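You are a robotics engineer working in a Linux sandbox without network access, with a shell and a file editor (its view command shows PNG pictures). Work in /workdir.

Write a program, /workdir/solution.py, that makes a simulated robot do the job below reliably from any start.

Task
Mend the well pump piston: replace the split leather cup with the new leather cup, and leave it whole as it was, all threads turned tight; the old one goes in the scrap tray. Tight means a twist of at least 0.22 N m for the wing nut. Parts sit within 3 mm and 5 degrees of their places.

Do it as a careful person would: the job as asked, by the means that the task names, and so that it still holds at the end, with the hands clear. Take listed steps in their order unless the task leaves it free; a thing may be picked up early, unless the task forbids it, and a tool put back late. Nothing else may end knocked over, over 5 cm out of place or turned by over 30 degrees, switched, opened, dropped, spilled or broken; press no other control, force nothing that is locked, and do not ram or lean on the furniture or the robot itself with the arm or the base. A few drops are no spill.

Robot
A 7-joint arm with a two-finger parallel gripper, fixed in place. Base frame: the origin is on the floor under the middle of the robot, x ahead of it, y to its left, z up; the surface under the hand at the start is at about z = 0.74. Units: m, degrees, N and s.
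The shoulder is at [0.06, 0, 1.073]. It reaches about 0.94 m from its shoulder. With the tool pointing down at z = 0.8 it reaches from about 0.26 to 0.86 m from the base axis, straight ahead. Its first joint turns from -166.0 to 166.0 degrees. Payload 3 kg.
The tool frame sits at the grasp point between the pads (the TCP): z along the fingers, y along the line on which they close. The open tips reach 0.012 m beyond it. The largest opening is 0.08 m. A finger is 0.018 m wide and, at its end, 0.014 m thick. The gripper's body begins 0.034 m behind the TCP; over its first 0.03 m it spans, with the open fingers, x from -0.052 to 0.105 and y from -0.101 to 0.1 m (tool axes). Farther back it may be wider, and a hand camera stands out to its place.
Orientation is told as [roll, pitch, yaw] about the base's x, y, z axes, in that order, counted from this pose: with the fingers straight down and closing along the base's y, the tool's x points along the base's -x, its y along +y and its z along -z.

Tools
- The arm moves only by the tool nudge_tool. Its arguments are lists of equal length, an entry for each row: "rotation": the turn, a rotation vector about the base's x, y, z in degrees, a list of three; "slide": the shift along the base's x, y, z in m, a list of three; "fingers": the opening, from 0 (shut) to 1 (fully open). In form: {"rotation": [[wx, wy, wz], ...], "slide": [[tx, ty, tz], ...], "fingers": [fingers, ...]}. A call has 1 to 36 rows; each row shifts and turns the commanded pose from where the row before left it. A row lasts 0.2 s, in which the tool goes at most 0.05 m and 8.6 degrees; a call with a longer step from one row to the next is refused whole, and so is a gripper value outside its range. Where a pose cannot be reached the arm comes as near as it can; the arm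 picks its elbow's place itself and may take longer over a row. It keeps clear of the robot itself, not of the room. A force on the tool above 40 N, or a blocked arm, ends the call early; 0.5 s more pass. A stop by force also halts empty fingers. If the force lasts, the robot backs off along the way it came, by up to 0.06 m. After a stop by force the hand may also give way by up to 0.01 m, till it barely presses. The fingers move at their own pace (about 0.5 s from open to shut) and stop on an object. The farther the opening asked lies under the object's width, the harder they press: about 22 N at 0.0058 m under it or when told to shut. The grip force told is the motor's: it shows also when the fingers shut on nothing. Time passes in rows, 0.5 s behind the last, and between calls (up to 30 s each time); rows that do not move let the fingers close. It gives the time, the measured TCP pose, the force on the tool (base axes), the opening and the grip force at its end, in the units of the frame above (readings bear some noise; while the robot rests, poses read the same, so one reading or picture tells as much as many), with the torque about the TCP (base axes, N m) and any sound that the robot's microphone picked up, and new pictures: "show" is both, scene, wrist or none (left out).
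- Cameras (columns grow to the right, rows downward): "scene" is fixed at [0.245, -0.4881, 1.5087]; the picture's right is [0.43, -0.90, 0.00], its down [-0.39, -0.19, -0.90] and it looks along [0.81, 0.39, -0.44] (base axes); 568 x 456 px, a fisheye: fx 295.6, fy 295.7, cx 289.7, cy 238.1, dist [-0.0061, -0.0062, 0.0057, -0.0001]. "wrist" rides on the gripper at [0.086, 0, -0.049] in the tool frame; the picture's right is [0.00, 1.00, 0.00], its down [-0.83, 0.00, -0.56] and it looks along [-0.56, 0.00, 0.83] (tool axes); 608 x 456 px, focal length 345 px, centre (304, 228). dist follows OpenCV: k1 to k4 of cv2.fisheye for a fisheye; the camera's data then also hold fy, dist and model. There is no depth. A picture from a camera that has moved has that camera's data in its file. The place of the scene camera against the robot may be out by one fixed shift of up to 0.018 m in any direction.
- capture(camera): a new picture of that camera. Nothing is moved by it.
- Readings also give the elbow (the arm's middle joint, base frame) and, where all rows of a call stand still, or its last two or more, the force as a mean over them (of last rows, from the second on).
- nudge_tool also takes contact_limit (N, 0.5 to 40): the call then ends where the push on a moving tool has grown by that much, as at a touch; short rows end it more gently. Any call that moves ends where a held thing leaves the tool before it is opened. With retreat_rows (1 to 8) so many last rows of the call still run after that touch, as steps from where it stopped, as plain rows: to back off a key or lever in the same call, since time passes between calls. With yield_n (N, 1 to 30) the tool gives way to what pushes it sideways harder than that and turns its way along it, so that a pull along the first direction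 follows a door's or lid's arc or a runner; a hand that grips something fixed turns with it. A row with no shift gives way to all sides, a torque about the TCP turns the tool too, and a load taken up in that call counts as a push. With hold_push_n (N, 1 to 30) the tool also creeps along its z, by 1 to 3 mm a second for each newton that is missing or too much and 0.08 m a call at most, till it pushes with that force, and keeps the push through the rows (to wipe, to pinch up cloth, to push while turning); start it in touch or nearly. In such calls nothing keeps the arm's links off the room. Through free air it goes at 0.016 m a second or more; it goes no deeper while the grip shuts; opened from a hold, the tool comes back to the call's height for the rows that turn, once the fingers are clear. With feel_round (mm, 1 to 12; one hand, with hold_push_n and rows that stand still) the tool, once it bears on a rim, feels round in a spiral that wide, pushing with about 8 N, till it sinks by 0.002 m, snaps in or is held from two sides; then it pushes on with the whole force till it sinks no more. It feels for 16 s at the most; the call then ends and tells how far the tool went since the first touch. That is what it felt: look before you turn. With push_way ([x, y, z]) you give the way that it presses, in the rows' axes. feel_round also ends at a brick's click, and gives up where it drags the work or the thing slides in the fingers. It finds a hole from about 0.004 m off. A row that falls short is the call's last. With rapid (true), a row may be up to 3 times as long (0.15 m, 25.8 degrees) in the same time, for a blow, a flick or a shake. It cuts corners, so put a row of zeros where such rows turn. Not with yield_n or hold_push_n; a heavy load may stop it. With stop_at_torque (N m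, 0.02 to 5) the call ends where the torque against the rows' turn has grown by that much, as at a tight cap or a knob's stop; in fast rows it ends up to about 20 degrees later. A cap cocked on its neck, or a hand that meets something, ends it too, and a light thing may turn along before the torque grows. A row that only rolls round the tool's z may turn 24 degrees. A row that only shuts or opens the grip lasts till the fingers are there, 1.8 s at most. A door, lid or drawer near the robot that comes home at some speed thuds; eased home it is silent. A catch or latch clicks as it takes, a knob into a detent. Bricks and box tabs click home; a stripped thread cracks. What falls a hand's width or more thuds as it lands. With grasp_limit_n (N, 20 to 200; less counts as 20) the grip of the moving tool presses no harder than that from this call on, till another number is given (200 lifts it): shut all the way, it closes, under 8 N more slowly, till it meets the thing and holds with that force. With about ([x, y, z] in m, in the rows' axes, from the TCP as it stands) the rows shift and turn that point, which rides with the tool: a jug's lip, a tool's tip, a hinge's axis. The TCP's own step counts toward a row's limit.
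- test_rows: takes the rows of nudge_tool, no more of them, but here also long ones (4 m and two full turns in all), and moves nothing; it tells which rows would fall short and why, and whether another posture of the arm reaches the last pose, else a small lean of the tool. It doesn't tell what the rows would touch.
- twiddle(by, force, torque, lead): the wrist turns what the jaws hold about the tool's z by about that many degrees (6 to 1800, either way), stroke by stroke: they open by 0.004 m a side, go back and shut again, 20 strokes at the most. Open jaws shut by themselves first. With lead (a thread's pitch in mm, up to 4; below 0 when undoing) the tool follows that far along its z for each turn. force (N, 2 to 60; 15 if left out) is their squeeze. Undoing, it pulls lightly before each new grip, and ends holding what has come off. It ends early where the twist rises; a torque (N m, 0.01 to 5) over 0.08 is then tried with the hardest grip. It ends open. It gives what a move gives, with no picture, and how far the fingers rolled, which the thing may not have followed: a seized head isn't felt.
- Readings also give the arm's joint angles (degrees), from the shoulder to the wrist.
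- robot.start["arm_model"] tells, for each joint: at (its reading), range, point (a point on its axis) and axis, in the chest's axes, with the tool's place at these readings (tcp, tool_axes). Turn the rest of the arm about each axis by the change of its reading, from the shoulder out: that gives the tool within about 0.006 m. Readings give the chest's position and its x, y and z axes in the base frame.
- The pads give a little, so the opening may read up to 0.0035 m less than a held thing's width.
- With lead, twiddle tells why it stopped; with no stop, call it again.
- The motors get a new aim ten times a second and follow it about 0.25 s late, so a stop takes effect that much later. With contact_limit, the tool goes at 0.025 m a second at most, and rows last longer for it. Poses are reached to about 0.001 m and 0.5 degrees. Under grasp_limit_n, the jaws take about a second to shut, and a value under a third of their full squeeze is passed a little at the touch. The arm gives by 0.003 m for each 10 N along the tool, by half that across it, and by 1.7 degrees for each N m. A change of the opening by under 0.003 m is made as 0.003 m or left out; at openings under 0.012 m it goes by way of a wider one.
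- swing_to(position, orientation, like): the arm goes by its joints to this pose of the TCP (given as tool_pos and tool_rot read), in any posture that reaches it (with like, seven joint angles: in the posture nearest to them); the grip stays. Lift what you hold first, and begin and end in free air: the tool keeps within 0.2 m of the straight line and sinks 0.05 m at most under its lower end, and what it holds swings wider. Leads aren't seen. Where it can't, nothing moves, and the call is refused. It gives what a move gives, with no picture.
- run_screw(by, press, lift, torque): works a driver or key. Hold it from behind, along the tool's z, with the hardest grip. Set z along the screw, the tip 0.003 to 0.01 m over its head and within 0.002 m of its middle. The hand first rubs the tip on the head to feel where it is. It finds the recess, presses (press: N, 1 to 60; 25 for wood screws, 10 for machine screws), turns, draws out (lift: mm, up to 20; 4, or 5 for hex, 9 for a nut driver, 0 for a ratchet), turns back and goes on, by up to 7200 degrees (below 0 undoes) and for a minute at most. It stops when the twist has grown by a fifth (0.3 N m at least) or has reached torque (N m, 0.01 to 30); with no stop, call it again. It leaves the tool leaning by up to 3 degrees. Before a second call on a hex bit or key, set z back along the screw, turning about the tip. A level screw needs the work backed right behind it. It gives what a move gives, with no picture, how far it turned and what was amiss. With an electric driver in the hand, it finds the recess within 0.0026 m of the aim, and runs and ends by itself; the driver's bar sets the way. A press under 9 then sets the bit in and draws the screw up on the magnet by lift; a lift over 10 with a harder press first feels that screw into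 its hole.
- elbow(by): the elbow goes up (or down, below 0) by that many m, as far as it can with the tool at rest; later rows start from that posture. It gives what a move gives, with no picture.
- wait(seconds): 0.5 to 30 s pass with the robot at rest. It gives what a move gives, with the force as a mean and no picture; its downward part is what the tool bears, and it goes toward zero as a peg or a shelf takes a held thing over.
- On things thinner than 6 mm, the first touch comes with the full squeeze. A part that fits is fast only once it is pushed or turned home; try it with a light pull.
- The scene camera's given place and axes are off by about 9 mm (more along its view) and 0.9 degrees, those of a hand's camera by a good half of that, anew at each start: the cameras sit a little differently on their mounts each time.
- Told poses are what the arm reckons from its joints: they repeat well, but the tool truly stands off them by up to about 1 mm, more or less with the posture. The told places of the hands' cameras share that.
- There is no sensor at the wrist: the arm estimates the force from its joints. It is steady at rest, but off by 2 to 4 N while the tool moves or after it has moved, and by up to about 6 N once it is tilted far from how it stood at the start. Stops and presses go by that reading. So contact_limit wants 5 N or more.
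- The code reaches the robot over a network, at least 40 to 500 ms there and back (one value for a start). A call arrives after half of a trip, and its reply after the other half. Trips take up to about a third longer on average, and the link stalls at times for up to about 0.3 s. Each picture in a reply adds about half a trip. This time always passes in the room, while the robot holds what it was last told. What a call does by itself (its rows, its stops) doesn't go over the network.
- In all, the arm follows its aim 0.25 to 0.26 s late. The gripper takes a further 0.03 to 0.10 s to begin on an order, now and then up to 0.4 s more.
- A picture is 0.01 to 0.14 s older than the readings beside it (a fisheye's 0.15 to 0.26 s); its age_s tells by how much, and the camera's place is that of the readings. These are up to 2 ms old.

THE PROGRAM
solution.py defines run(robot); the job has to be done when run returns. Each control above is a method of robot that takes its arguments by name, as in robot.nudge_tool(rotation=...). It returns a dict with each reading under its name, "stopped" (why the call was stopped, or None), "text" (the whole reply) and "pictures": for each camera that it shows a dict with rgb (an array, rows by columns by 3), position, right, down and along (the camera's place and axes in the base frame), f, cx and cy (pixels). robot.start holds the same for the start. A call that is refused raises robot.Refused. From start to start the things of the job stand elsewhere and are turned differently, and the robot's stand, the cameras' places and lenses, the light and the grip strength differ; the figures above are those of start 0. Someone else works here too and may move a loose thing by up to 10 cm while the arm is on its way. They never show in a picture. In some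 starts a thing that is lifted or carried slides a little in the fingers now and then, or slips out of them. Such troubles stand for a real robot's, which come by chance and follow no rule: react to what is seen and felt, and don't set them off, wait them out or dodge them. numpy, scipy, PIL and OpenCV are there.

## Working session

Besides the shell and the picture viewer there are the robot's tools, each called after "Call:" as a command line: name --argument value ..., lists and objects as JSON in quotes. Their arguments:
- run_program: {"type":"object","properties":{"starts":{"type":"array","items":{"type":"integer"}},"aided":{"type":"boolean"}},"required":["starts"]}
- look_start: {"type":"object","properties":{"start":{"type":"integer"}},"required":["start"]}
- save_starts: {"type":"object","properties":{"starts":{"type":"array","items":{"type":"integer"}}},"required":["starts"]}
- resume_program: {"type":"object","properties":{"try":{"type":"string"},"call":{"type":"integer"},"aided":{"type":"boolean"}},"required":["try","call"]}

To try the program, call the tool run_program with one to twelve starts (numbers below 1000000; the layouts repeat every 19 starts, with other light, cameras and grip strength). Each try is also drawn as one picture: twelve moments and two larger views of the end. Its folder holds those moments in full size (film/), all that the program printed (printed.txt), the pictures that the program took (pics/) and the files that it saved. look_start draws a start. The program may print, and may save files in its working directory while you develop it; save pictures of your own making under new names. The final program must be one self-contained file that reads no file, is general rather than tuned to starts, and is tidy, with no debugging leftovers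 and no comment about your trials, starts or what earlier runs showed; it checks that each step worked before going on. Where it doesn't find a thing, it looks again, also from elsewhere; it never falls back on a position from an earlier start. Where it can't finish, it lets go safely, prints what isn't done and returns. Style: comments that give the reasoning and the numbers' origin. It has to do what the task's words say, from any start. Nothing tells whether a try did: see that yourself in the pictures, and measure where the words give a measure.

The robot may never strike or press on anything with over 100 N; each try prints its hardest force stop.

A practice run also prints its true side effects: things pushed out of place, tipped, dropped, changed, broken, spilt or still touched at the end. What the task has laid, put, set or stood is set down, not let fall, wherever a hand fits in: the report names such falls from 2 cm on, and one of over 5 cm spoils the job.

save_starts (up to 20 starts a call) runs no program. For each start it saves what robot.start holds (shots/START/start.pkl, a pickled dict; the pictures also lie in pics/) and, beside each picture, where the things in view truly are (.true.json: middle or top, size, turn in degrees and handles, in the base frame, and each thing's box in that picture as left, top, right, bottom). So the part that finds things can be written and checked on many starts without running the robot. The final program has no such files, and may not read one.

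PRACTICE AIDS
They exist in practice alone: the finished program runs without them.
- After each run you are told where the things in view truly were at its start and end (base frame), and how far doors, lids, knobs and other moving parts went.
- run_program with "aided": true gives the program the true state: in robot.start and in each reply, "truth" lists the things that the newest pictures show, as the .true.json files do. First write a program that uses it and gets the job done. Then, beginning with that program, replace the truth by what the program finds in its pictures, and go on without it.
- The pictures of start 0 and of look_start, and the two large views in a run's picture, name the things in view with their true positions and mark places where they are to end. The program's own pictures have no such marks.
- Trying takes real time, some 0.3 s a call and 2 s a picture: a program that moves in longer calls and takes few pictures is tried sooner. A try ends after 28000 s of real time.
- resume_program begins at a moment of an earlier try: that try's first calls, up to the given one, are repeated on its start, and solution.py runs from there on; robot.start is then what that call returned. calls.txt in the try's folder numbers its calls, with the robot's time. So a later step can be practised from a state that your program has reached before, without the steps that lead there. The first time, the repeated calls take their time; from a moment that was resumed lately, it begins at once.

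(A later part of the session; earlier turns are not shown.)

Call:
run_program --starts '[0,1,3,6,7,8,9,10,11,13,14,16]' --aided true

```text
start 0: the program ran to its end; ended at 28 s after 10 calls; force stops 0; side effects: none; picture: runs/014_start0/film.png
truly, at the start (base frame, m): leather cup middle [0.34, 0.348, 0.749], turned -173.0 degrees; brass spacer middle [0.541, 0.371, 0.832], turned -45.0 degrees; leather cup middle [0.541, 0.371, 0.859], turned -45.0 degrees; piston follower middle [0.541, 0.371, 0.867], turned -45.0 degrees; wing nut middle [0.541, 0.371, 0.893], turned -45.0 degrees; split leather cup middle [0.541, 0.371, 0.819], turned -45.0 degrees; scrap tray top [0.805, 0.196, 0.744], turned -56.0 degrees
truly, at the end (base frame, m): leather cup middle [0.34, 0.348, 0.749], turned -173.0 degrees; brass spacer middle [0.541, 0.371, 0.832], turned -45.0 degrees; leather cup middle [0.541, 0.371, 0.859], turned -45.0 degrees; piston follower middle [0.541, 0.371, 0.867], turned -45.0 degrees; wing nut middle [0.541, 0.371, 0.893], turned -45.0 degrees; split leather cup middle [0.541, 0.371, 0.819], turned -45.0 degrees; scrap tray top [0.805, 0.196, 0.744], turned -56.0 degrees; leaflet middle [0.707, 0.537, 0.873], turned -47.0 degrees; scrap tray middle [0.805, 0.196, 0.752], turned -56.0 degrees
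[13.9, 20.8, 34.6, 119.5, -74.6, 56.6, -56.5] [{'name': 'leaflet', 'centre': [0.707, 0.537, 0.873], 'size': [0.42, 0.193, 0.265], 'yaw': -47.0, 'tilt': 0, 'foot_top_z': [0.74, 1.005]}]

start 1: the program ran to its end; ended at 26 s after 10 calls; force stops 0; side effects: none; picture: runs/014_start1/film.png
truly, at the start (base frame, m): leather cup middle [0.842, 0.093, 0.749], turned -116.0 degrees; brass spacer middle [0.745, 0.03, 0.832], turned -90.0 degrees; leather cup middle [0.745, 0.03, 0.859], turned -90.0 degrees; piston follower middle [0.745, 0.03, 0.867], turned -90.0 degrees; wing nut middle [0.745, 0.03, 0.893], turned -90.0 degrees; split leather cup middle [0.745, 0.03, 0.819], turned -90.0 degrees; scrap tray top [0.784, -0.27, 0.744], turned -115.0 degrees
truly, at the end (base frame, m): leather cup middle [0.842, 0.093, 0.749], turned -116.0 degrees; brass spacer middle [0.745, 0.03, 0.832], turned -90.0 degrees; leather cup middle [0.745, 0.03, 0.859], turned -90.0 degrees; piston follower middle [0.745, 0.03, 0.867], turned -90.0 degrees; wing nut middle [0.745, 0.03, 0.893], turned -90.0 degrees; split leather cup middle [0.745, 0.03, 0.819], turned -90.0 degrees; scrap tray top [0.784, -0.27, 0.744], turned -115.0 degrees; leaflet middle [1.033, 0.017, 0.873], turned -86.0 degrees; scrap tray middle [0.784, -0.27, 0.752], turned -115.0 degrees
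[4.3, 27.7, 5.6, 105.0, -65.4, 48.3, -67.0] [{'name': 'leaflet', 'centre': [1.033, 0.017, 0.873], 'size': [0.42, 0.193, 0.265], 'yaw': -86.0, 'tilt': 0, 'foot_top_z': [0.74, 1.005]}]

start 3: the program ran to its end; ended at 28 s after 10 calls; force stops 0; side effects: none; picture: runs/014_start3/film.png
truly, at the start (base frame, m): leather cup middle [0.476, 0.528, 0.749], turned -122.0 degrees; brass spacer middle [0.47, 0.442, 0.832], turned -45.0 degrees; leather cup middle [0.47, 0.442, 0.859], turned -45.0 degrees; piston follower middle [0.47, 0.442, 0.867], turned -45.0 degrees; wing nut middle [0.47, 0.442, 0.893], turned -45.0 degrees; split leather cup middle [0.47, 0.442, 0.819], turned -45.0 degrees; scrap tray top [0.592, 0.201, 0.744], turned -54.0 degrees; scrap tray middle [0.592, 0.201, 0.752], turned -54.0 degrees
truly, at the end (base frame, m): leather cup middle [0.476, 0.528, 0.749], turned -122.0 degrees; brass spacer middle [0.47, 0.442, 0.832], turned -45.0 degrees; leather cup middle [0.47, 0.442, 0.859], turned -45.0 degrees; piston follower middle [0.47, 0.442, 0.867], turned -45.0 degrees; wing nut middle [0.47, 0.442, 0.893], turned -45.0 degrees; split leather cup middle [0.47, 0.442, 0.819], turned -45.0 degrees; scrap tray top [0.592, 0.201, 0.744], turned -54.0 degrees; leaflet middle [0.64, 0.643, 0.873], turned -40.0 degrees; scrap tray middle [0.592, 0.201, 0.752], turned -54.0 degrees
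[30.3, 18.9, 27.0, 120.3, -71.8, 54.7, -56.9] [{'name': 'leaflet', 'centre': [0.64, 0.643, 0.873], 'size': [0.42, 0.193, 0.265], 'yaw': -40.0, 'tilt': 0, 'foot_top_z': [0.74, 1.005]}]

start 6: the program ran to its end; ended at 28 s after 10 calls; force stops 0; side effects: none; picture: runs/014_start6/film.png
truly, at the start (base frame, m): leather cup middle [0.507, 0.52, 0.749], turned -117.0 degrees; brass spacer middle [0.647, 0.407, 0.832], turned -45.0 degrees; leather cup middle [0.647, 0.407, 0.859], turned -45.0 degrees; piston follower middle [0.647, 0.407, 0.867], turned -45.0 degrees; wing nut middle [0.647, 0.407, 0.893], turned -45.0 degrees; split leather cup middle [0.647, 0.407, 0.819], turned -45.0 degrees; scrap tray top [0.762, 0.21, 0.744], turned -23.0 degrees
truly, at the end (base frame, m): leather cup middle [0.507, 0.52, 0.749], turned -117.0 degrees; brass spacer middle [0.647, 0.407, 0.832], turned -45.0 degrees; leather cup middle [0.647, 0.407, 0.859], turned -45.0 degrees; piston follower middle [0.647, 0.407, 0.867], turned -45.0 degrees; wing nut middle [0.647, 0.407, 0.893], turned -45.0 degrees; split leather cup middle [0.647, 0.407, 0.819], turned -45.0 degrees; scrap tray top [0.762, 0.21, 0.744], turned -23.0 degrees; scrap tray middle [0.762, 0.21, 0.752], turned -23.0 degrees; leaflet middle [0.913, 0.517, 0.873], turned -53.0 degrees
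[50.7, 33.0, -10.7, 97.6, -53.6, 46.9, -72.6] [{'name': 'leaflet', 'centre': [0.913, 0.517, 0.873], 'size': [0.42, 0.193, 0.265], 'yaw': -53.0, 'tilt': 0, 'foot_top_z': [0.74, 1.005]}]

start 7: the program ran to its end; ended at 25 s after 10 calls; force stops 0; side effects: none; picture: runs/014_start7/film.png
truly, at the start (base frame, m): leather cup middle [0.483, 0.59, 0.749], turned 100.0 degrees; brass spacer middle [0.576, 0.548, 0.832], turned -45.0 degrees; leather cup middle [0.576, 0.548, 0.859], turned -45.0 degrees; piston follower middle [0.576, 0.548, 0.867], turned -45.0 degrees; wing nut middle [0.576, 0.548, 0.893], turned -45.0 degrees; split leather cup middle [0.576, 0.548, 0.819], turned -45.0 degrees; scrap tray top [0.766, 0.382, 0.744], turned -43.0 degrees
truly, at the end (base frame, m): leather cup middle [0.483, 0.59, 0.749], turned 100.0 degrees; leather cup middle [0.576, 0.548, 0.859], turned -45.0 degrees; piston follower middle [0.576, 0.548, 0.867], turned -45.0 degrees; wing nut middle [0.576, 0.548, 0.893], turned -45.0 degrees; scrap tray top [0.766, 0.382, 0.744], turned -43.0 degrees; leaflet middle [0.81, 0.689, 0.873], turned -32.0 degrees; scrap tray middle [0.766, 0.382, 0.752], turned -43.0 degrees
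[54.8, 39.2, -1.3, 86.6, -56.3, 52.2, -74.1] [{'name': 'leaflet', 'centre': [0.81, 0.689, 0.873], 'size': [0.42, 0.193, 0.265], 'yaw': -32.0, 'tilt': 0, 'foot_top_z': [0.74, 1.005]}]

start 8: the program ran to its end; ended at 27 s after 10 calls; force stops 0; side effects: none; picture: runs/014_start8/film.png
truly, at the start (base frame, m): leather cup middle [-0.003, 0.682, 0.749], turned 165.0 degrees; brass spacer middle [0.12, 0.595, 0.832], turned 0.0 degrees; leather cup middle [0.12, 0.595, 0.859], turned 0.0 degrees; piston follower middle [0.12, 0.595, 0.867], turned 0.0 degrees; wing nut middle [0.12, 0.595, 0.893], turned 0.0 degrees; split leather cup middle [0.12, 0.595, 0.819], turned 0.0 degrees; scrap tray top [0.352, 0.599, 0.744], turned 4.0 degrees
truly, at the end (base frame, m): leather cup middle [-0.003, 0.682, 0.749], turned 165.0 degrees; leather cup middle [0.12, 0.595, 0.859], turned 0.0 degrees; piston follower middle [0.12, 0.595, 0.867], turned 0.0 degrees; wing nut middle [0.12, 0.595, 0.893], turned 0.0 degrees; split leather cup middle [0.12, 0.595, 0.819], turned 0.0 degrees; scrap tray top [0.352, 0.599, 0.744], turned 4.0 degrees; scrap tray middle [0.352, 0.599, 0.752], turned 4.0 degrees; leaflet middle [0.194, 0.906, 0.873], turned 7.0 degrees
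[63.8, 19.4, 31.4, 120.4, -71.7, 57.0, -55.6] [{'name': 'leaflet', 'centre': [0.194, 0.906, 0.873], 'size': [0.42, 0.193, 0.265], 'yaw': 7.0, 'tilt': 0, 'foot_top_z': [0.74, 1.005]}]

start 9: the program ran to its end; ended at 29 s after 10 calls; force stops 0; side effects: none; picture: runs/014_start9/film.png
truly, at the start (base frame, m): leather cup middle [0.546, 0.556, 0.749], turned -162.0 degrees; brass spacer middle [0.647, 0.477, 0.832], turned -45.0 degrees; leather cup middle [0.647, 0.477, 0.859], turned -45.0 degrees; piston follower middle [0.647, 0.477, 0.867], turned -45.0 degrees; wing nut middle [0.647, 0.477, 0.893], turned -45.0 degrees; split leather cup middle [0.647, 0.477, 0.819], turned -45.0 degrees; scrap tray top [0.832, 0.264, 0.744], turned -48.0 degrees
truly, at the end (base frame, m): leather cup middle [0.546, 0.556, 0.749], turned -162.0 degrees; brass spacer middle [0.647, 0.477, 0.832], turned -45.0 degrees; leather cup middle [0.647, 0.477, 0.859], turned -45.0 degrees; piston follower middle [0.647, 0.477, 0.867], turned -45.0 degrees; wing nut middle [0.647, 0.477, 0.893], turned -45.0 degrees; split leather cup middle [0.647, 0.477, 0.819], turned -45.0 degrees; scrap tray top [0.832, 0.264, 0.744], turned -48.0 degrees; leaflet middle [0.861, 0.587, 0.873], turned -44.0 degrees; scrap tray middle [0.832, 0.264, 0.752], turned -48.0 degrees
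[51.6, 39.9, -7.2, 86.1, -52.0, 50.1, -76.4] [{'name': 'leaflet', 'centre': [0.861, 0.587, 0.873], 'size': [0.42, 0.193, 0.265], 'yaw': -44.0, 'tilt': 0, 'foot_top_z': [0.74, 1.005]}]

start 10: the program ran to its end; ended at 28 s after 10 calls; force stops 0; side effects: none; picture: runs/014_start10/film.png
truly, at the start (base frame, m): leather cup middle [0.472, 0.418, 0.749], turned 142.0 degrees; brass spacer middle [0.576, 0.407, 0.832], turned -45.0 degrees; leather cup middle [0.576, 0.407, 0.859], turned -45.0 degrees; piston follower middle [0.576, 0.407, 0.867], turned -45.0 degrees; wing nut middle [0.576, 0.407, 0.893], turned -45.0 degrees; split leather cup middle [0.576, 0.407, 0.819], turned -45.0 degrees; scrap tray top [0.794, 0.233, 0.744], turned -38.0 degrees
truly, at the end (base frame, m): leather cup middle [0.472, 0.418, 0.749], turned 142.0 degrees; leather cup middle [0.576, 0.407, 0.859], turned -45.0 degrees; piston follower middle [0.576, 0.407, 0.867], turned -45.0 degrees; wing nut middle [0.576, 0.407, 0.893], turned -45.0 degrees; scrap tray top [0.794, 0.233, 0.744], turned -38.0 degrees; leaflet middle [0.808, 0.561, 0.873], turned -49.0 degrees; scrap tray middle [0.794, 0.233, 0.752], turned -38.0 degrees
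[51.3, 24.3, -6.2, 110.3, -59.9, 46.7, -65.6] [{'name': 'leaflet', 'centre': [0.808, 0.561, 0.873], 'size': [0.42, 0.193, 0.265], 'yaw': -49.0, 'tilt': 0, 'foot_top_z': [0.74, 1.005]}]

start 11: the program ran to its end; ended at 26 s after 10 calls; force stops 0; side effects: none; picture: runs/014_start11/film.png
truly, at the start (base frame, m): leather cup middle [0.481, 0.233, 0.749], turned 153.0 degrees; brass spacer middle [0.576, 0.406, 0.832], turned -45.0 degrees; leather cup middle [0.576, 0.406, 0.859], turned -45.0 degrees; piston follower middle [0.576, 0.406, 0.867], turned -45.0 degrees; wing nut middle [0.576, 0.406, 0.893], turned -45.0 degrees; split leather cup middle [0.576, 0.406, 0.819], turned -45.0 degrees; scrap tray top [0.641, 0.173, 0.744], turned -41.0 degrees
truly, at the end (base frame, m): leather cup middle [0.481, 0.233, 0.749], turned 153.0 degrees; leather cup middle [0.576, 0.406, 0.859], turned -45.0 degrees; piston follower middle [0.576, 0.406, 0.867], turned -45.0 degrees; wing nut middle [0.576, 0.406, 0.893], turned -45.0 degrees; scrap tray top [0.641, 0.173, 0.744], turned -41.0 degrees; leaflet middle [0.677, 0.584, 0.873], turned -61.0 degrees; scrap tray middle [0.641, 0.173, 0.752], turned -41.0 degrees
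[62.6, 25.1, -18.9, 111.1, -55.1, 43.3, -67.7] [{'name': 'leaflet', 'centre': [0.677, 0.584, 0.873], 'size': [0.42, 0.193, 0.265], 'yaw': -61.0, 'tilt': 0, 'foot_top_z': [0.74, 1.005]}]

start 13: the program ran to its end; ended at 28 s after 10 calls; force stops 0; side effects: none; picture: runs/014_start13/film.png
truly, at the start (base frame, m): leather cup middle [0.494, -0.43, 0.749], turned -89.0 degrees; brass spacer middle [0.442, -0.399, 0.832], turned -135.0 degrees; leather cup middle [0.442, -0.399, 0.859], turned -135.0 degrees; piston follower middle [0.442, -0.399, 0.867], turned -135.0 degrees; wing nut middle [0.442, -0.399, 0.893], turned -135.0 degrees; split leather cup middle [0.442, -0.399, 0.819], turned -135.0 degrees; scrap tray top [0.276, -0.462, 0.744], turned -99.0 degrees; scrap tray middle [0.276, -0.462, 0.752], turned -99.0 degrees
truly, at the end (base frame, m): leather cup middle [0.494, -0.43, 0.749], turned -89.0 degrees; brass spacer middle [0.442, -0.399, 0.832], turned -135.0 degrees; leather cup middle [0.442, -0.399, 0.859], turned -135.0 degrees; piston follower middle [0.442, -0.399, 0.867], turned -135.0 degrees; wing nut middle [0.442, -0.399, 0.893], turned -135.0 degrees; split leather cup middle [0.442, -0.399, 0.819], turned -135.0 degrees; scrap tray top [0.276, -0.462, 0.744], turned -99.0 degrees; scrap tray middle [0.276, -0.462, 0.752], turned -99.0 degrees; leaflet middle [0.647, -0.569, 0.873], turned -144.0 degrees
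[-92.5, 14.6, 55.4, 132.5, -81.7, 51.0, -55.1] [{'name': 'leaflet', 'centre': [0.647, -0.569, 0.873], 'size': [0.42, 0.193, 0.265], 'yaw': -144.0, 'tilt': 0, 'foot_top_z': [0.74, 1.005]}]

start 14: the program ran to its end; ended at 27 s after 10 calls; force stops 0; side effects: none; picture: runs/014_start14/film.png
truly, at the start (base frame, m): leather cup middle [0.712, 0.043, 0.749], turned -130.0 degrees; brass spacer middle [0.645, 0.03, 0.832], turned -90.0 degrees; leather cup middle [0.645, 0.03, 0.859], turned -90.0 degrees; piston follower middle [0.645, 0.03, 0.867], turned -90.0 degrees; wing nut middle [0.645, 0.03, 0.893], turned -90.0 degrees; split leather cup middle [0.645, 0.03, 0.819], turned -90.0 degrees; scrap tray top [0.597, -0.159, 0.744], turned -110.0 degrees
truly, at the end (base frame, m): leather cup middle [0.712, 0.043, 0.749], turned -130.0 degrees; brass spacer middle [0.645, 0.03, 0.832], turned -90.0 degrees; leather cup middle [0.645, 0.03, 0.859], turned -90.0 degrees; piston follower middle [0.645, 0.03, 0.867], turned -90.0 degrees; wing nut middle [0.645, 0.03, 0.893], turned -90.0 degrees; split leather cup middle [0.645, 0.03, 0.819], turned -90.0 degrees; scrap tray top [0.597, -0.159, 0.744], turned -110.0 degrees; scrap tray middle [0.597, -0.159, 0.752], turned -110.0 degrees; leaflet middle [0.937, 0.042, 0.873], turned -78.0 degrees
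[5.1, 13.7, 5.5, 125.5, -69.2, 45.6, -58.9] [{'name': 'leaflet', 'centre': [0.937, 0.042, 0.873], 'size': [0.42, 0.193, 0.265], 'yaw': -78.0, 'tilt': 0, 'foot_top_z': [0.74, 1.005]}]

start 16: the program ran to its end; ended at 28 s after 10 calls; force stops 0; side effects: none; picture: runs/014_start16/film.png
truly, at the start (base frame, m): leather cup middle [0.653, 0.028, 0.749], turned 22.0 degrees; brass spacer middle [0.795, -0.02, 0.832], turned -90.0 degrees; leather cup middle [0.795, -0.02, 0.859], turned -90.0 degrees; piston follower middle [0.795, -0.02, 0.867], turned -90.0 degrees; wing nut middle [0.795, -0.02, 0.893], turned -90.0 degrees; split leather cup middle [0.795, -0.02, 0.819], turned -90.0 degrees; scrap tray top [0.723, -0.169, 0.744], turned -51.0 degrees
truly, at the end (base frame, m): leather cup middle [0.653, 0.028, 0.749], turned 22.0 degrees; brass spacer middle [0.795, -0.02, 0.832], turned -90.0 degrees; leather cup middle [0.795, -0.02, 0.859], turned -90.0 degrees; piston follower middle [0.795, -0.02, 0.867], turned -90.0 degrees; wing nut middle [0.795, -0.02, 0.893], turned -90.0 degrees; split leather cup middle [0.795, -0.02, 0.819], turned -90.0 degrees; scrap tray top [0.723, -0.169, 0.744], turned -51.0 degrees; scrap tray middle [0.723, -0.169, 0.752], turned -51.0 degrees; leaflet middle [1.065, -0.098, 0.873], turned -100.0 degrees
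[28.0, 38.6, -28.7, 95.1, -40.2, 39.1, -81.8] [{'name': 'leaflet', 'centre': [1.065, -0.098, 0.873], 'size': [0.42, 0.193, 0.265], 'yaw': -100.0, 'tilt': 0, 'foot_top_z': [0.74, 1.005]}]
```

```bash
cd /workdir; ls runs | tail -12 | tr '\n' ' '; ls runs/014*/pics | tr '\n' ' '; cat runs/0{14,15,16,17,18,19,20,21,22,23,24,25}*/printed.txt | cut -c1-220
```

```text
014_start0 014_start1 014_start10 014_start11 014_start13 014_start14 014_start16 014_start3 014_start6 014_start7 014_start8 014_start9 runs/014_start0/pics: 000_scene.json 000_scene.png 000_wrist.json 000_wrist.png 001_wrist.json 001_wrist.png 002_wrist.json 002_wrist.png 003_wrist.json 003_wrist.png 006_wrist.json 006_wrist.png 007_wrist.json 007_wrist.png 009_wrist.json 009_wrist.png 010_wrist.json 010_wrist.png 012_wrist.json 012_wrist.png 013_wrist.json 013_wrist.png  runs/014_start1/pics: 000_scene.json 000_scene.png 000_wrist.json 000_wrist.png 001_wrist.json 001_wrist.png 002_wrist.json 002_wrist.png 003_wrist.json 003_wrist.png 006_wrist.json 006_wrist.png 007_wrist.json 007_wrist.png 009_wrist.json 009_wrist.png 010_wrist.json 010_wrist.png 012_wrist.json 012_wrist.png 013_wrist.json 013_wrist.png  runs/014_start10/pics: 000_scene.json 000_scene.png 000_wrist.json 000_wrist.png 001_wrist.json 001_wrist.png 002_wrist.json 002_wrist.png 004_wrist.json 004_wrist.png 006_wrist.json 006_wrist.png 008_wrist.json 008_wrist.png 009_wrist.json 009_wrist.png 011_wrist.json 011_wrist.png 012_wrist.json 012_wrist.png 014_wrist.json 014_wrist.png  runs/014_start11/pics: 000_scene.json 000_scene.png 000_wrist.json 000_wrist.png 001_wrist.json 001_wrist.png 002_wrist.json 002_wrist.png 003_wrist.json 003_wrist.png 006_wrist.json 006_wrist.png 007_wrist.json 007_wrist.png 009_wrist.json 009_wrist.png 010_wrist.json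 010_wrist.png 012_wrist.json 012_wrist.png 013_wrist.json 013_wrist.png  runs/014_start13/pics: 000_scene.json 000_scene.png 000_wrist.json 000_wrist.png 001_wrist.json 001_wrist.png 002_wrist.json 002_wrist.png 004_wrist.json 004_wrist.png 006_wrist.json 006_wrist.png 008_wrist.json 008_wrist.png 009_wrist.json 009_wrist.png 011_wrist.json 011_wrist.png 012_wrist.json 012_wrist.png 014_wrist.json 014_wrist.png  runs/014_start14/pics: 000_scene.json 000_scene.png 000_wrist.json 000_wrist.png 001_wrist.json 001_wrist.png 002_wrist.json 002_wrist.png 003_wrist.json 003_wrist.png 006_wrist.json 006_wrist.png 007_wrist.json 007_wrist.png 009_wrist.json 009_wrist.png 010_wrist.json 010_wrist.png 012_wrist.json 012_wrist.png 013_wrist.json 013_wrist.png  runs/014_start16/pics: 000_scene.json 000_scene.png 000_wrist.json 000_wrist.png 001_wrist.json 001_wrist.png 002_wrist.json 002_wrist.png 004_wrist.json 004_wrist.png 006_wrist.json 006_wrist.png 008_wrist.json 008_wrist.png 009_wrist.json 009_wrist.png 011_wrist.json 011_wrist.png 012_wrist.json 012_wrist.png 014_wrist.json 014_wrist.png  runs/014_start3/pics: 000_scene.json 000_scene.png 000_wrist.json 000_wrist.png 001_wrist.json 001_wrist.png 002_wrist.json 002_wrist.png 003_wrist.json 003_wrist.png 006_wrist.json 006_wrist.png 007_wrist.json 007_wrist.png 009_wrist.json 009_wrist.png 010_wrist.json 010_wrist.png 012_wrist.json 012_wrist.png 013_wrist.json 013_wrist.png  runs/014_start6/pics: 000_scene.json 000_scene.png 000_wrist.json 000_wrist.png 001_wrist.json 001_wrist.png 002_wrist.json 002_wrist.png 004_wrist.json 004_wrist.png 006_wrist.json 006_wrist.png 008_wrist.json 008_wrist.png 009_wrist.json 009_wrist.png 011_wrist.json 011_wrist.png 012_wrist.json 012_wrist.png 014_wrist.json 014_wrist.png  runs/014_start7/pics: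 000_scene.json 000_scene.png 000_wrist.json 000_wrist.png 001_wrist.json 001_wrist.png 002_wrist.json 002_wrist.png 003_wrist.json 003_wrist.png 006_wrist.json 006_wrist.png 007_wrist.json 007_wrist.png 009_wrist.json 009_wrist.png 010_wrist.json 010_wrist.png 012_wrist.json 012_wrist.png 013_wrist.json 013_wrist.png  runs/014_start8/pics: 000_scene.json 000_scene.png 000_wrist.json 000_wrist.png 001_wrist.json 001_wrist.png 002_wrist.json 002_wrist.png 004_wrist.json 004_wrist.png 006_wrist.json 006_wrist.png 008_wrist.json 008_wrist.png 009_wrist.json 009_wrist.png 011_wrist.json 011_wrist.png 012_wrist.json 012_wrist.png 014_wrist.json 014_wrist.png  runs/014_start9/pics: 000_scene.json 000_scene.png 000_wrist.json 000_wrist.png 001_wrist.json 001_wrist.png 002_wrist.json 002_wrist.png 003_wrist.json 003_wrist.png 006_wrist.json 006_wrist.png 008_wrist.json 008_wrist.png 009_wrist.json 009_wrist.png 011_wrist.json 011_wrist.png 012_wrist.json 012_wrist.png 014_wrist.json 014_wrist.png [13.9, 20.8, 34.6, 119.5, -74.6, 56.6, -56.5] [{'name': 'leaflet', 'centre': [0.707, 0.537, 0.873], 'size': [0.42, 0.193, 0.265], 'yaw': -47.0, 'tilt': 0, 'foot_top_z': [0.74, 1.005]}]
[4.3, 27.7, 5.6, 105.0, -65.4, 48.3, -67.0] [{'name': 'leaflet', 'centre': [1.033, 0.017, 0.873], 'size': [0.42, 0.193, 0.265], 'yaw': -86.0, 'tilt': 0, 'foot_top_z': [0.74, 1.005]}]
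[51.3, 24.3, -6.2, 110.3, -59.9, 46.7, -65.6] [{'name': 'leaflet', 'centre': [0.808, 0.561, 0.873], 'size': [0.42, 0.193, 0.265], 'yaw': -49.0, 'tilt': 0, 'foot_top_z': [0.74, 1.005]}]
[62.6, 25.1, -18.9, 111.1, -55.1, 43.3, -67.7] [{'name': 'leaflet', 'centre': [0.677, 0.584, 0.873], 'size': [0.42, 0.193, 0.265], 'yaw': -61.0, 'tilt': 0, 'foot_top_z': [0.74, 1.005]}]
[-92.5, 14.6, 55.4, 132.5, -81.7, 51.0, -55.1] [{'name': 'leaflet', 'centre': [0.647, -0.569, 0.873], 'size': [0.42, 0.193, 0.265], 'yaw': -144.0, 'tilt': 0, 'foot_top_z': [0.74, 1.005]}]
[5.1, 13.7, 5.5, 125.5, -69.2, 45.6, -58.9] [{'name': 'leaflet', 'centre': [0.937, 0.042, 0.873], 'size': [0.42, 0.193, 0.265], 'yaw': -78.0, 'tilt': 0, 'foot_top_z': [0.74, 1.005]}]
[28.0, 38.6, -28.7, 95.1, -40.2, 39.1, -81.8] [{'name': 'leaflet', 'centre': [1.065, -0.098, 0.873], 'size': [0.42, 0.193, 0.265], 'yaw': -100.0, 'tilt': 0, 'foot_top_z': [0.74, 1.005]}]
[30.3, 18.9, 27.0, 120.3, -71.8, 54.7, -56.9] [{'name': 'leaflet', 'centre': [0.64, 0.643, 0.873], 'size': [0.42, 0.193, 0.265], 'yaw': -40.0, 'tilt': 0, 'foot_top_z': [0.74, 1.005]}]
[50.7, 33.0, -10.7, 97.6, -53.6, 46.9, -72.6] [{'name': 'leaflet', 'centre': [0.913, 0.517, 0.873], 'size': [0.42, 0.193, 0.265], 'yaw': -53.0, 'tilt': 0, 'foot_top_z': [0.74, 1.005]}]
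[54.8, 39.2, -1.3, 86.6, -56.3, 52.2, -74.1] [{'name': 'leaflet', 'centre': [0.81, 0.689, 0.873], 'size': [0.42, 0.193, 0.265], 'yaw': -32.0, 'tilt': 0, 'foot_top_z': [0.74, 1.005]}]
[63.8, 19.4, 31.4, 120.4, -71.7, 57.0, -55.6] [{'name': 'leaflet', 'centre': [0.194, 0.906, 0.873], 'size': [0.42, 0.193, 0.265], 'yaw': 7.0, 'tilt': 0, 'foot_top_z': [0.74, 1.005]}]
[51.6, 39.9, -7.2, 86.1, -52.0, 50.1, -76.4] [{'name': 'leaflet', 'centre': [0.861, 0.587, 0.873], 'size': [0.42, 0.193, 0.265], 'yaw': -44.0, 'tilt': 0, 'foot_top_z': [0.74, 1.005]}]cat: 'runs/015*/printed.txt': No such file or directory
cat: 'runs/016*/printed.txt': No such file or directory
cat: 'runs/017*/printed.txt': No such file or directory
cat: 'runs/018*/printed.txt': No such file or directory
cat: 'runs/019*/printed.txt': No such file or directory
cat: 'runs/020*/printed.txt': No such file or directory
cat: 'runs/021*/printed.txt': No such file or directory
cat: 'runs/022*/printed.txt': No such file or directory
cat: 'runs/023*/printed.txt': No such file or directory
cat: 'runs/024*/printed.txt': No such file or directory
cat: 'runs/025*/printed.txt': No such file or directory
```

```bash
cd /workdir && ls && cat lib1.py && cat geo.py && cat kin.py && cat mk.py && cat ex13.py
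```

```text
a.png
b.png
dump.py
ex1.py
ex10.py
ex11.py
ex12.py
ex13.py
ex2.py
ex3.py
ex4.py
ex5.py
ex6.py
ex7.py
ex8.py
ex9.py
geo.py
kin.py
lib0.py
lib1.py
m_scene0.png
m_scene1.png
m_wrist0.png
m_wrist1.png
mk.py
mont.py
mp.py
pics
runs
shots
solution.py
start0
import numpy as np, cv2, pickle
from scipy.spatial.transform import Rotation as Rot
R0=np.diag([-1.,1,-1])
def rot_of(r): return Rot.from_euler('xyz',r['tool_rot'],degrees=True).as_matrix()@R0
def ori(yaw,pitch=0): return Rot.from_euler('xyz',[0,pitch,yaw],degrees=True).as_matrix()@R0
def lean(phi,th=45): return ori(phi+180,th)
class A:
    def __init__(s,robot,f=1.0):
        s.r=robot; s.last=robot.start; s.f=f; s.n=0
    @property
    def p(s): return np.array(s.last['tool_pos'])
    @property
    def R(s): return rot_of(s.last)
    def sh(s,d=(0,0,0),w=(0,0,0),f=None,step=0.045,ang=8,show=None,still=1,tag='',**k):
        if f is not None: s.f=f
        d=np.array(d,float); w=np.array(w,float)
        n=max(1,int(np.ceil(max(np.linalg.norm(d)/step,np.linalg.norm(w)/ang))))
        rows=[(w/n,d/n)]*n+[(np.zeros(3),np.zeros(3))]*still
        for i in range(0,len(rows),36):
            c=rows[i:i+36]
            kk=dict(k)
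            if show and i+36>=len(rows): kk['show']=show
            s.last=s.r.nudge_tool(rotation=[list(map(float,a)) for a,b in c],slide=[list(map(float,b)) for a,b in c],fingers=[s.f]*len(c),**kk)
            if s.last['stopped']: break
        s.rep(tag)
        if show: s.save(tag or 'p')
        return s.last
    def go(s,p,R=None,**k):
        w=np.zeros(3) if R is None else Rot.from_matrix(R@s.R.T).as_rotvec(degrees=True)
        return s.sh(np.array(p)-s.p,w,**k)
    def rep(s,tag):
        l=s.last
        if tag: print(tag,'t',l['clock'],l['tool_pos'],l['tool_rot'],'F',l['contact_force'],'M',l['moment'],'g',l['finger_gap'],l['grasp_force'],'' if not l['stopped'] else 'STOP',[x[:110] for x in l['text'].split('\n') if 'changed by as much' not in x and x.split(':')[0] not in ('clock','tool_pos','tool_rot','contact_force','moment','finger_gap','grasp_force','joint angles','elbow','chest position','chest axes','mean force',"joints allow a turn about the tool's z of")] or '')
    def save(s,name):
        s.n+=1; pickle.dump(s.last,open('%03d_%s.pkl'%(s.n,name),'wb'))
    def tr(s,*names):
        for x in s.last.get('truth',[]):
            if x['name'] in names: print('     TRUE',x['name'],x.get('centre'),x.get('yaw'),'tilt',x.get('tilt'),x.get('foot_top_z'))
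import pickle,cv2,numpy as np
from lib0 import *
def proj(p,X):
    X=np.atleast_2d(X)-p['position']; c=np.stack([X@p['right'],X@p['down'],X@p['along']],1)
    if 'dist' in p:
        r=np.hypot(c[:,0],c[:,1]); th=np.arctan2(r,c[:,2]); k=p['dist']
        td=th*(1+k[0]*th**2+k[1]*th**4+k[2]*th**6+k[3]*th**8)
        return np.stack([p['cx']+p['f']*td*c[:,0]/r,p['cy']+p['fy']*td*c[:,1]/r],1)
    return np.stack([p['cx']+p['f']*c[:,0]/c[:,2],p['cy']+p['f']*c[:,1]/c[:,2]],1)
import pickle,numpy as np
from scipy.spatial.transform import Rotation as Rot
from scipy.optimize import minimize
st=pickle.load(open('shots/0/start.pkl','rb')); M=st['arm_model']
at=np.radians(M['at']); P=np.array(M['point'])+[0,0,1.073]; AX=np.array(M['axis']); AX/=np.linalg.norm(AX,axis=1)[:,None]
rng=np.radians(M['range']); tcp=np.array(M['tcp'])+[0,0,1.073]; TA=np.array(M['tool_axes']).T
def fk(q):
    R=np.eye(3); t=np.zeros(3); ax=[];pt=[]
    for i in range(7):
        ax.append(R@AX[i]); pt.append(R@P[i]+t)
        Ri=Rot.from_rotvec(AX[i]*(q[i]-at[i])).as_matrix()
        t=t+R@(P[i]-Ri@P[i]); R=R@Ri
    p=R@tcp+t; ax=np.array(ax); pt=np.array(pt)
    return p,R@TA,np.vstack([np.cross(ax,p-pt).T,ax.T]),pt
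def lean(phi,th):
    return Rot.from_euler('yz',[-th,phi],degrees=True).as_matrix()@np.diag([1.,-1,-1])
def ik(p,R,q0,it=200):
    q=q0.copy(); mid=rng.mean(1); half=(rng[:,1]-rng[:,0])/2
    for k in range(it):
        pp,RR,J,_=fk(q)
        e=np.r_[p-pp,Rot.from_matrix(R@RR.T).as_rotvec()]
        Jp=J.T@np.linalg.inv(J@J.T+1e-4*np.eye(6))
        g=-((q-mid)/half)**7*0.15-0.01*np.r_[0,0,q[2],0,0,0,0]
        dq=Jp@e+(np.eye(7)-Jp@J)@g*(k<it-10)
        dq*=min(1,0.2/abs(dq).max()); q=np.clip(q+dq,rng[:,0],rng[:,1])
    return q,np.linalg.norm(e[:3]),np.degrees(np.linalg.norm(e[3:]))
if __name__=='__main__':
  for z in (0.76,0.95):
   for r in (0.45,0.55,0.65,0.8,0.87):
    for phi in (0,-30,-60,-90,-120,30,60,90):
        q0=np.radians([0,10,0,115,0,55,np.clip(-(phi+180) if phi<=29 else 180-phi,-200,110)])
        q,e,a=ik(np.array([r,0,z]),lean(phi,45),q0,100)
        mar=np.degrees(np.minimum(q-rng[:,0],rng[:,1]-q))
        print(z,r,phi,np.degrees(q).round(0),'err %.4f %.1f'%(e,a),'margin %.0f j%d'%(mar.min(),mar.argmin()+1))
import sys,cv2,numpy as np,glob
# usage: mk.py out cols scale files...
out,cols,sc=sys.argv[1],int(sys.argv[2]),float(sys.argv[3])
ims=[]
for f in sys.argv[4:]:
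    im=cv2.imread(f); im=cv2.resize(im,(int(608*sc),int(456*sc)),interpolation=cv2.INTER_CUBIC if sc>1 else cv2.INTER_AREA)
    cv2.putText(im,f.split('/')[-1][:-4],(5,18),0,0.55,(0,255,255),1); ims.append(im)
while len(ims)%cols: ims.append(ims[0]*0)
cv2.imwrite(out,np.vstack([np.hstack(ims[i:i+cols]) for i in range(0,len(ims),cols)]))
def run(robot):
    a=A(robot,1.0)
    t=[x for x in robot.start['truth'] if x['name']=='wing nut'][0]; P=np.array(t['centre']); az=np.degrees(np.arctan2(P[1],P[0]))
    ur=np.array([*P[:2],0])/np.hypot(*P[:2]); ut=np.array([-ur[1],ur[0],0]); B=np.array([*P[:2],0])
    a0=np.degrees(np.arctan2(a.p[1],a.p[0]))
    a.go([0.5*np.cos(np.radians(a0)),0.5*np.sin(np.radians(a0)),1.15],ori(a0,15),show='wrist',still=2)
    for s in (-1,1):
        a.go(B-0.14*ur+s*0.14*ut+[0,0,1.15],ori(az,20),show='wrist',still=2)
    a.go(B+[0,0,1.05],ori(az))
    for y in (-60,30,120,185):
        a.go(B+[0,0,0.945],ori(az+y),show='wrist',still=2)
    a.go(B+[0,0,1.05],ori(az+120,45),show='wrist',still=2)
    a.go(B+[0,0,0.945],ori(az+120,45),show='wrist',still=2)
    print(a.last['joint angles'],[x for x in a.last['truth'] if x['name']=='leaflet'])
```

```bash
cd /workdir && ls runs | tr '\n' ' ' && ls runs/014_start0 runs/014_start0/pics && cat runs/014_start0/pics/003_wrist.json && cat shots/0/pics/*wrist*.true.json | head -c 3000
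```

```text
002_start14 003_start11 004_start14 005_start14 006_start14 007_start14 008_start14 009_start14 010_start14 011_start14 012_start14 013_start14 014_start0 014_start1 014_start10 014_start11 014_start13 014_start14 014_start16 014_start3 014_start6 014_start7 014_start8 014_start9 runs/014_start0:
001_p.pkl
002_p.pkl
003_p.pkl
004_p.pkl
005_p.pkl
006_p.pkl
007_p.pkl
008_p.pkl
009_p.pkl
calls.txt
film
film.png
pics
printed.txt
solution.py

runs/014_start0/pics:
000_scene.json
000_scene.png
000_wrist.json
000_wrist.png
001_wrist.json
001_wrist.png
002_wrist.json
002_wrist.png
003_wrist.json
003_wrist.png
006_wrist.json
006_wrist.png
007_wrist.json
007_wrist.png
009_wrist.json
009_wrist.png
010_wrist.json
010_wrist.png
012_wrist.json
012_wrist.png
013_wrist.json
013_wrist.png
{"position": [0.2932, 0.3696, 1.2248], "right": [-0.5639, 0.8258, 0.001], "down": [0.7991, 0.5454, 0.2532], "along": [0.2085, 0.1435, -0.9675], "f": 345.3, "cx": 304.0, "cy": 228.0, "age_s": 0.029}{"time_s": 0.0, "things": [{"name": "leather cup", "centre": [0.34, 0.348, 0.749], "size": [0.057, 0.056, 0.018], "yaw": -173.0, "tilt": 0, "foot_top_z": [0.74, 0.758]}, {"name": "brass spacer", "centre": [0.541, 0.371, 0.832], "size": [0.047, 0.047, 0.036], "yaw": -45.0, "tilt": 0, "foot_top_z": [0.814, 0.85]}, {"name": "leather cup", "centre": [0.541, 0.371, 0.859], "size": [0.057, 0.056, 0.018], "yaw": -45.0, "tilt": 0, "foot_top_z": [0.85, 0.868]}, {"name": "piston follower", "centre": [0.541, 0.371, 0.867], "size": [0.047, 0.047, 0.026], "yaw": -45.0, "tilt": 0, "foot_top_z": [0.854, 0.88]}, {"name": "wing nut", "centre": [0.541, 0.371, 0.893], "size": [0.053, 0.024, 0.026], "yaw": -45.0, "tilt": 0, "foot_top_z": [0.88, 0.905]}, {"name": "split leather cup", "centre": [0.541, 0.371, 0.819], "size":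 [0.057, 0.056, 0.018], "yaw": -45.0, "tilt": 0, "foot_top_z": [0.81, 0.828]}, {"name": "scrap tray", "top": [0.805, 0.196, 0.744], "size": [0.124, 0.104], "yaw": -56.0}]}
```

```bash
cd /workdir && python mk.py a.png 3 0.8 $(ls runs/014_start0/pics/*_wrist.png | tail -9) && python mk.py b.png 3 0.8 $(ls runs/014_start13/pics/*_wrist.png | tail -9); ls runs/014_start13/pics/*_wrist.png
```

```text
runs/014_start13/pics/000_wrist.png
runs/014_start13/pics/001_wrist.png
runs/014_start13/pics/002_wrist.png
runs/014_start13/pics/004_wrist.png
runs/014_start13/pics/006_wrist.png
runs/014_start13/pics/008_wrist.png
runs/014_start13/pics/009_wrist.png
runs/014_start13/pics/011_wrist.png
runs/014_start13/pics/012_wrist.png
runs/014_start13/pics/014_wrist.png
```

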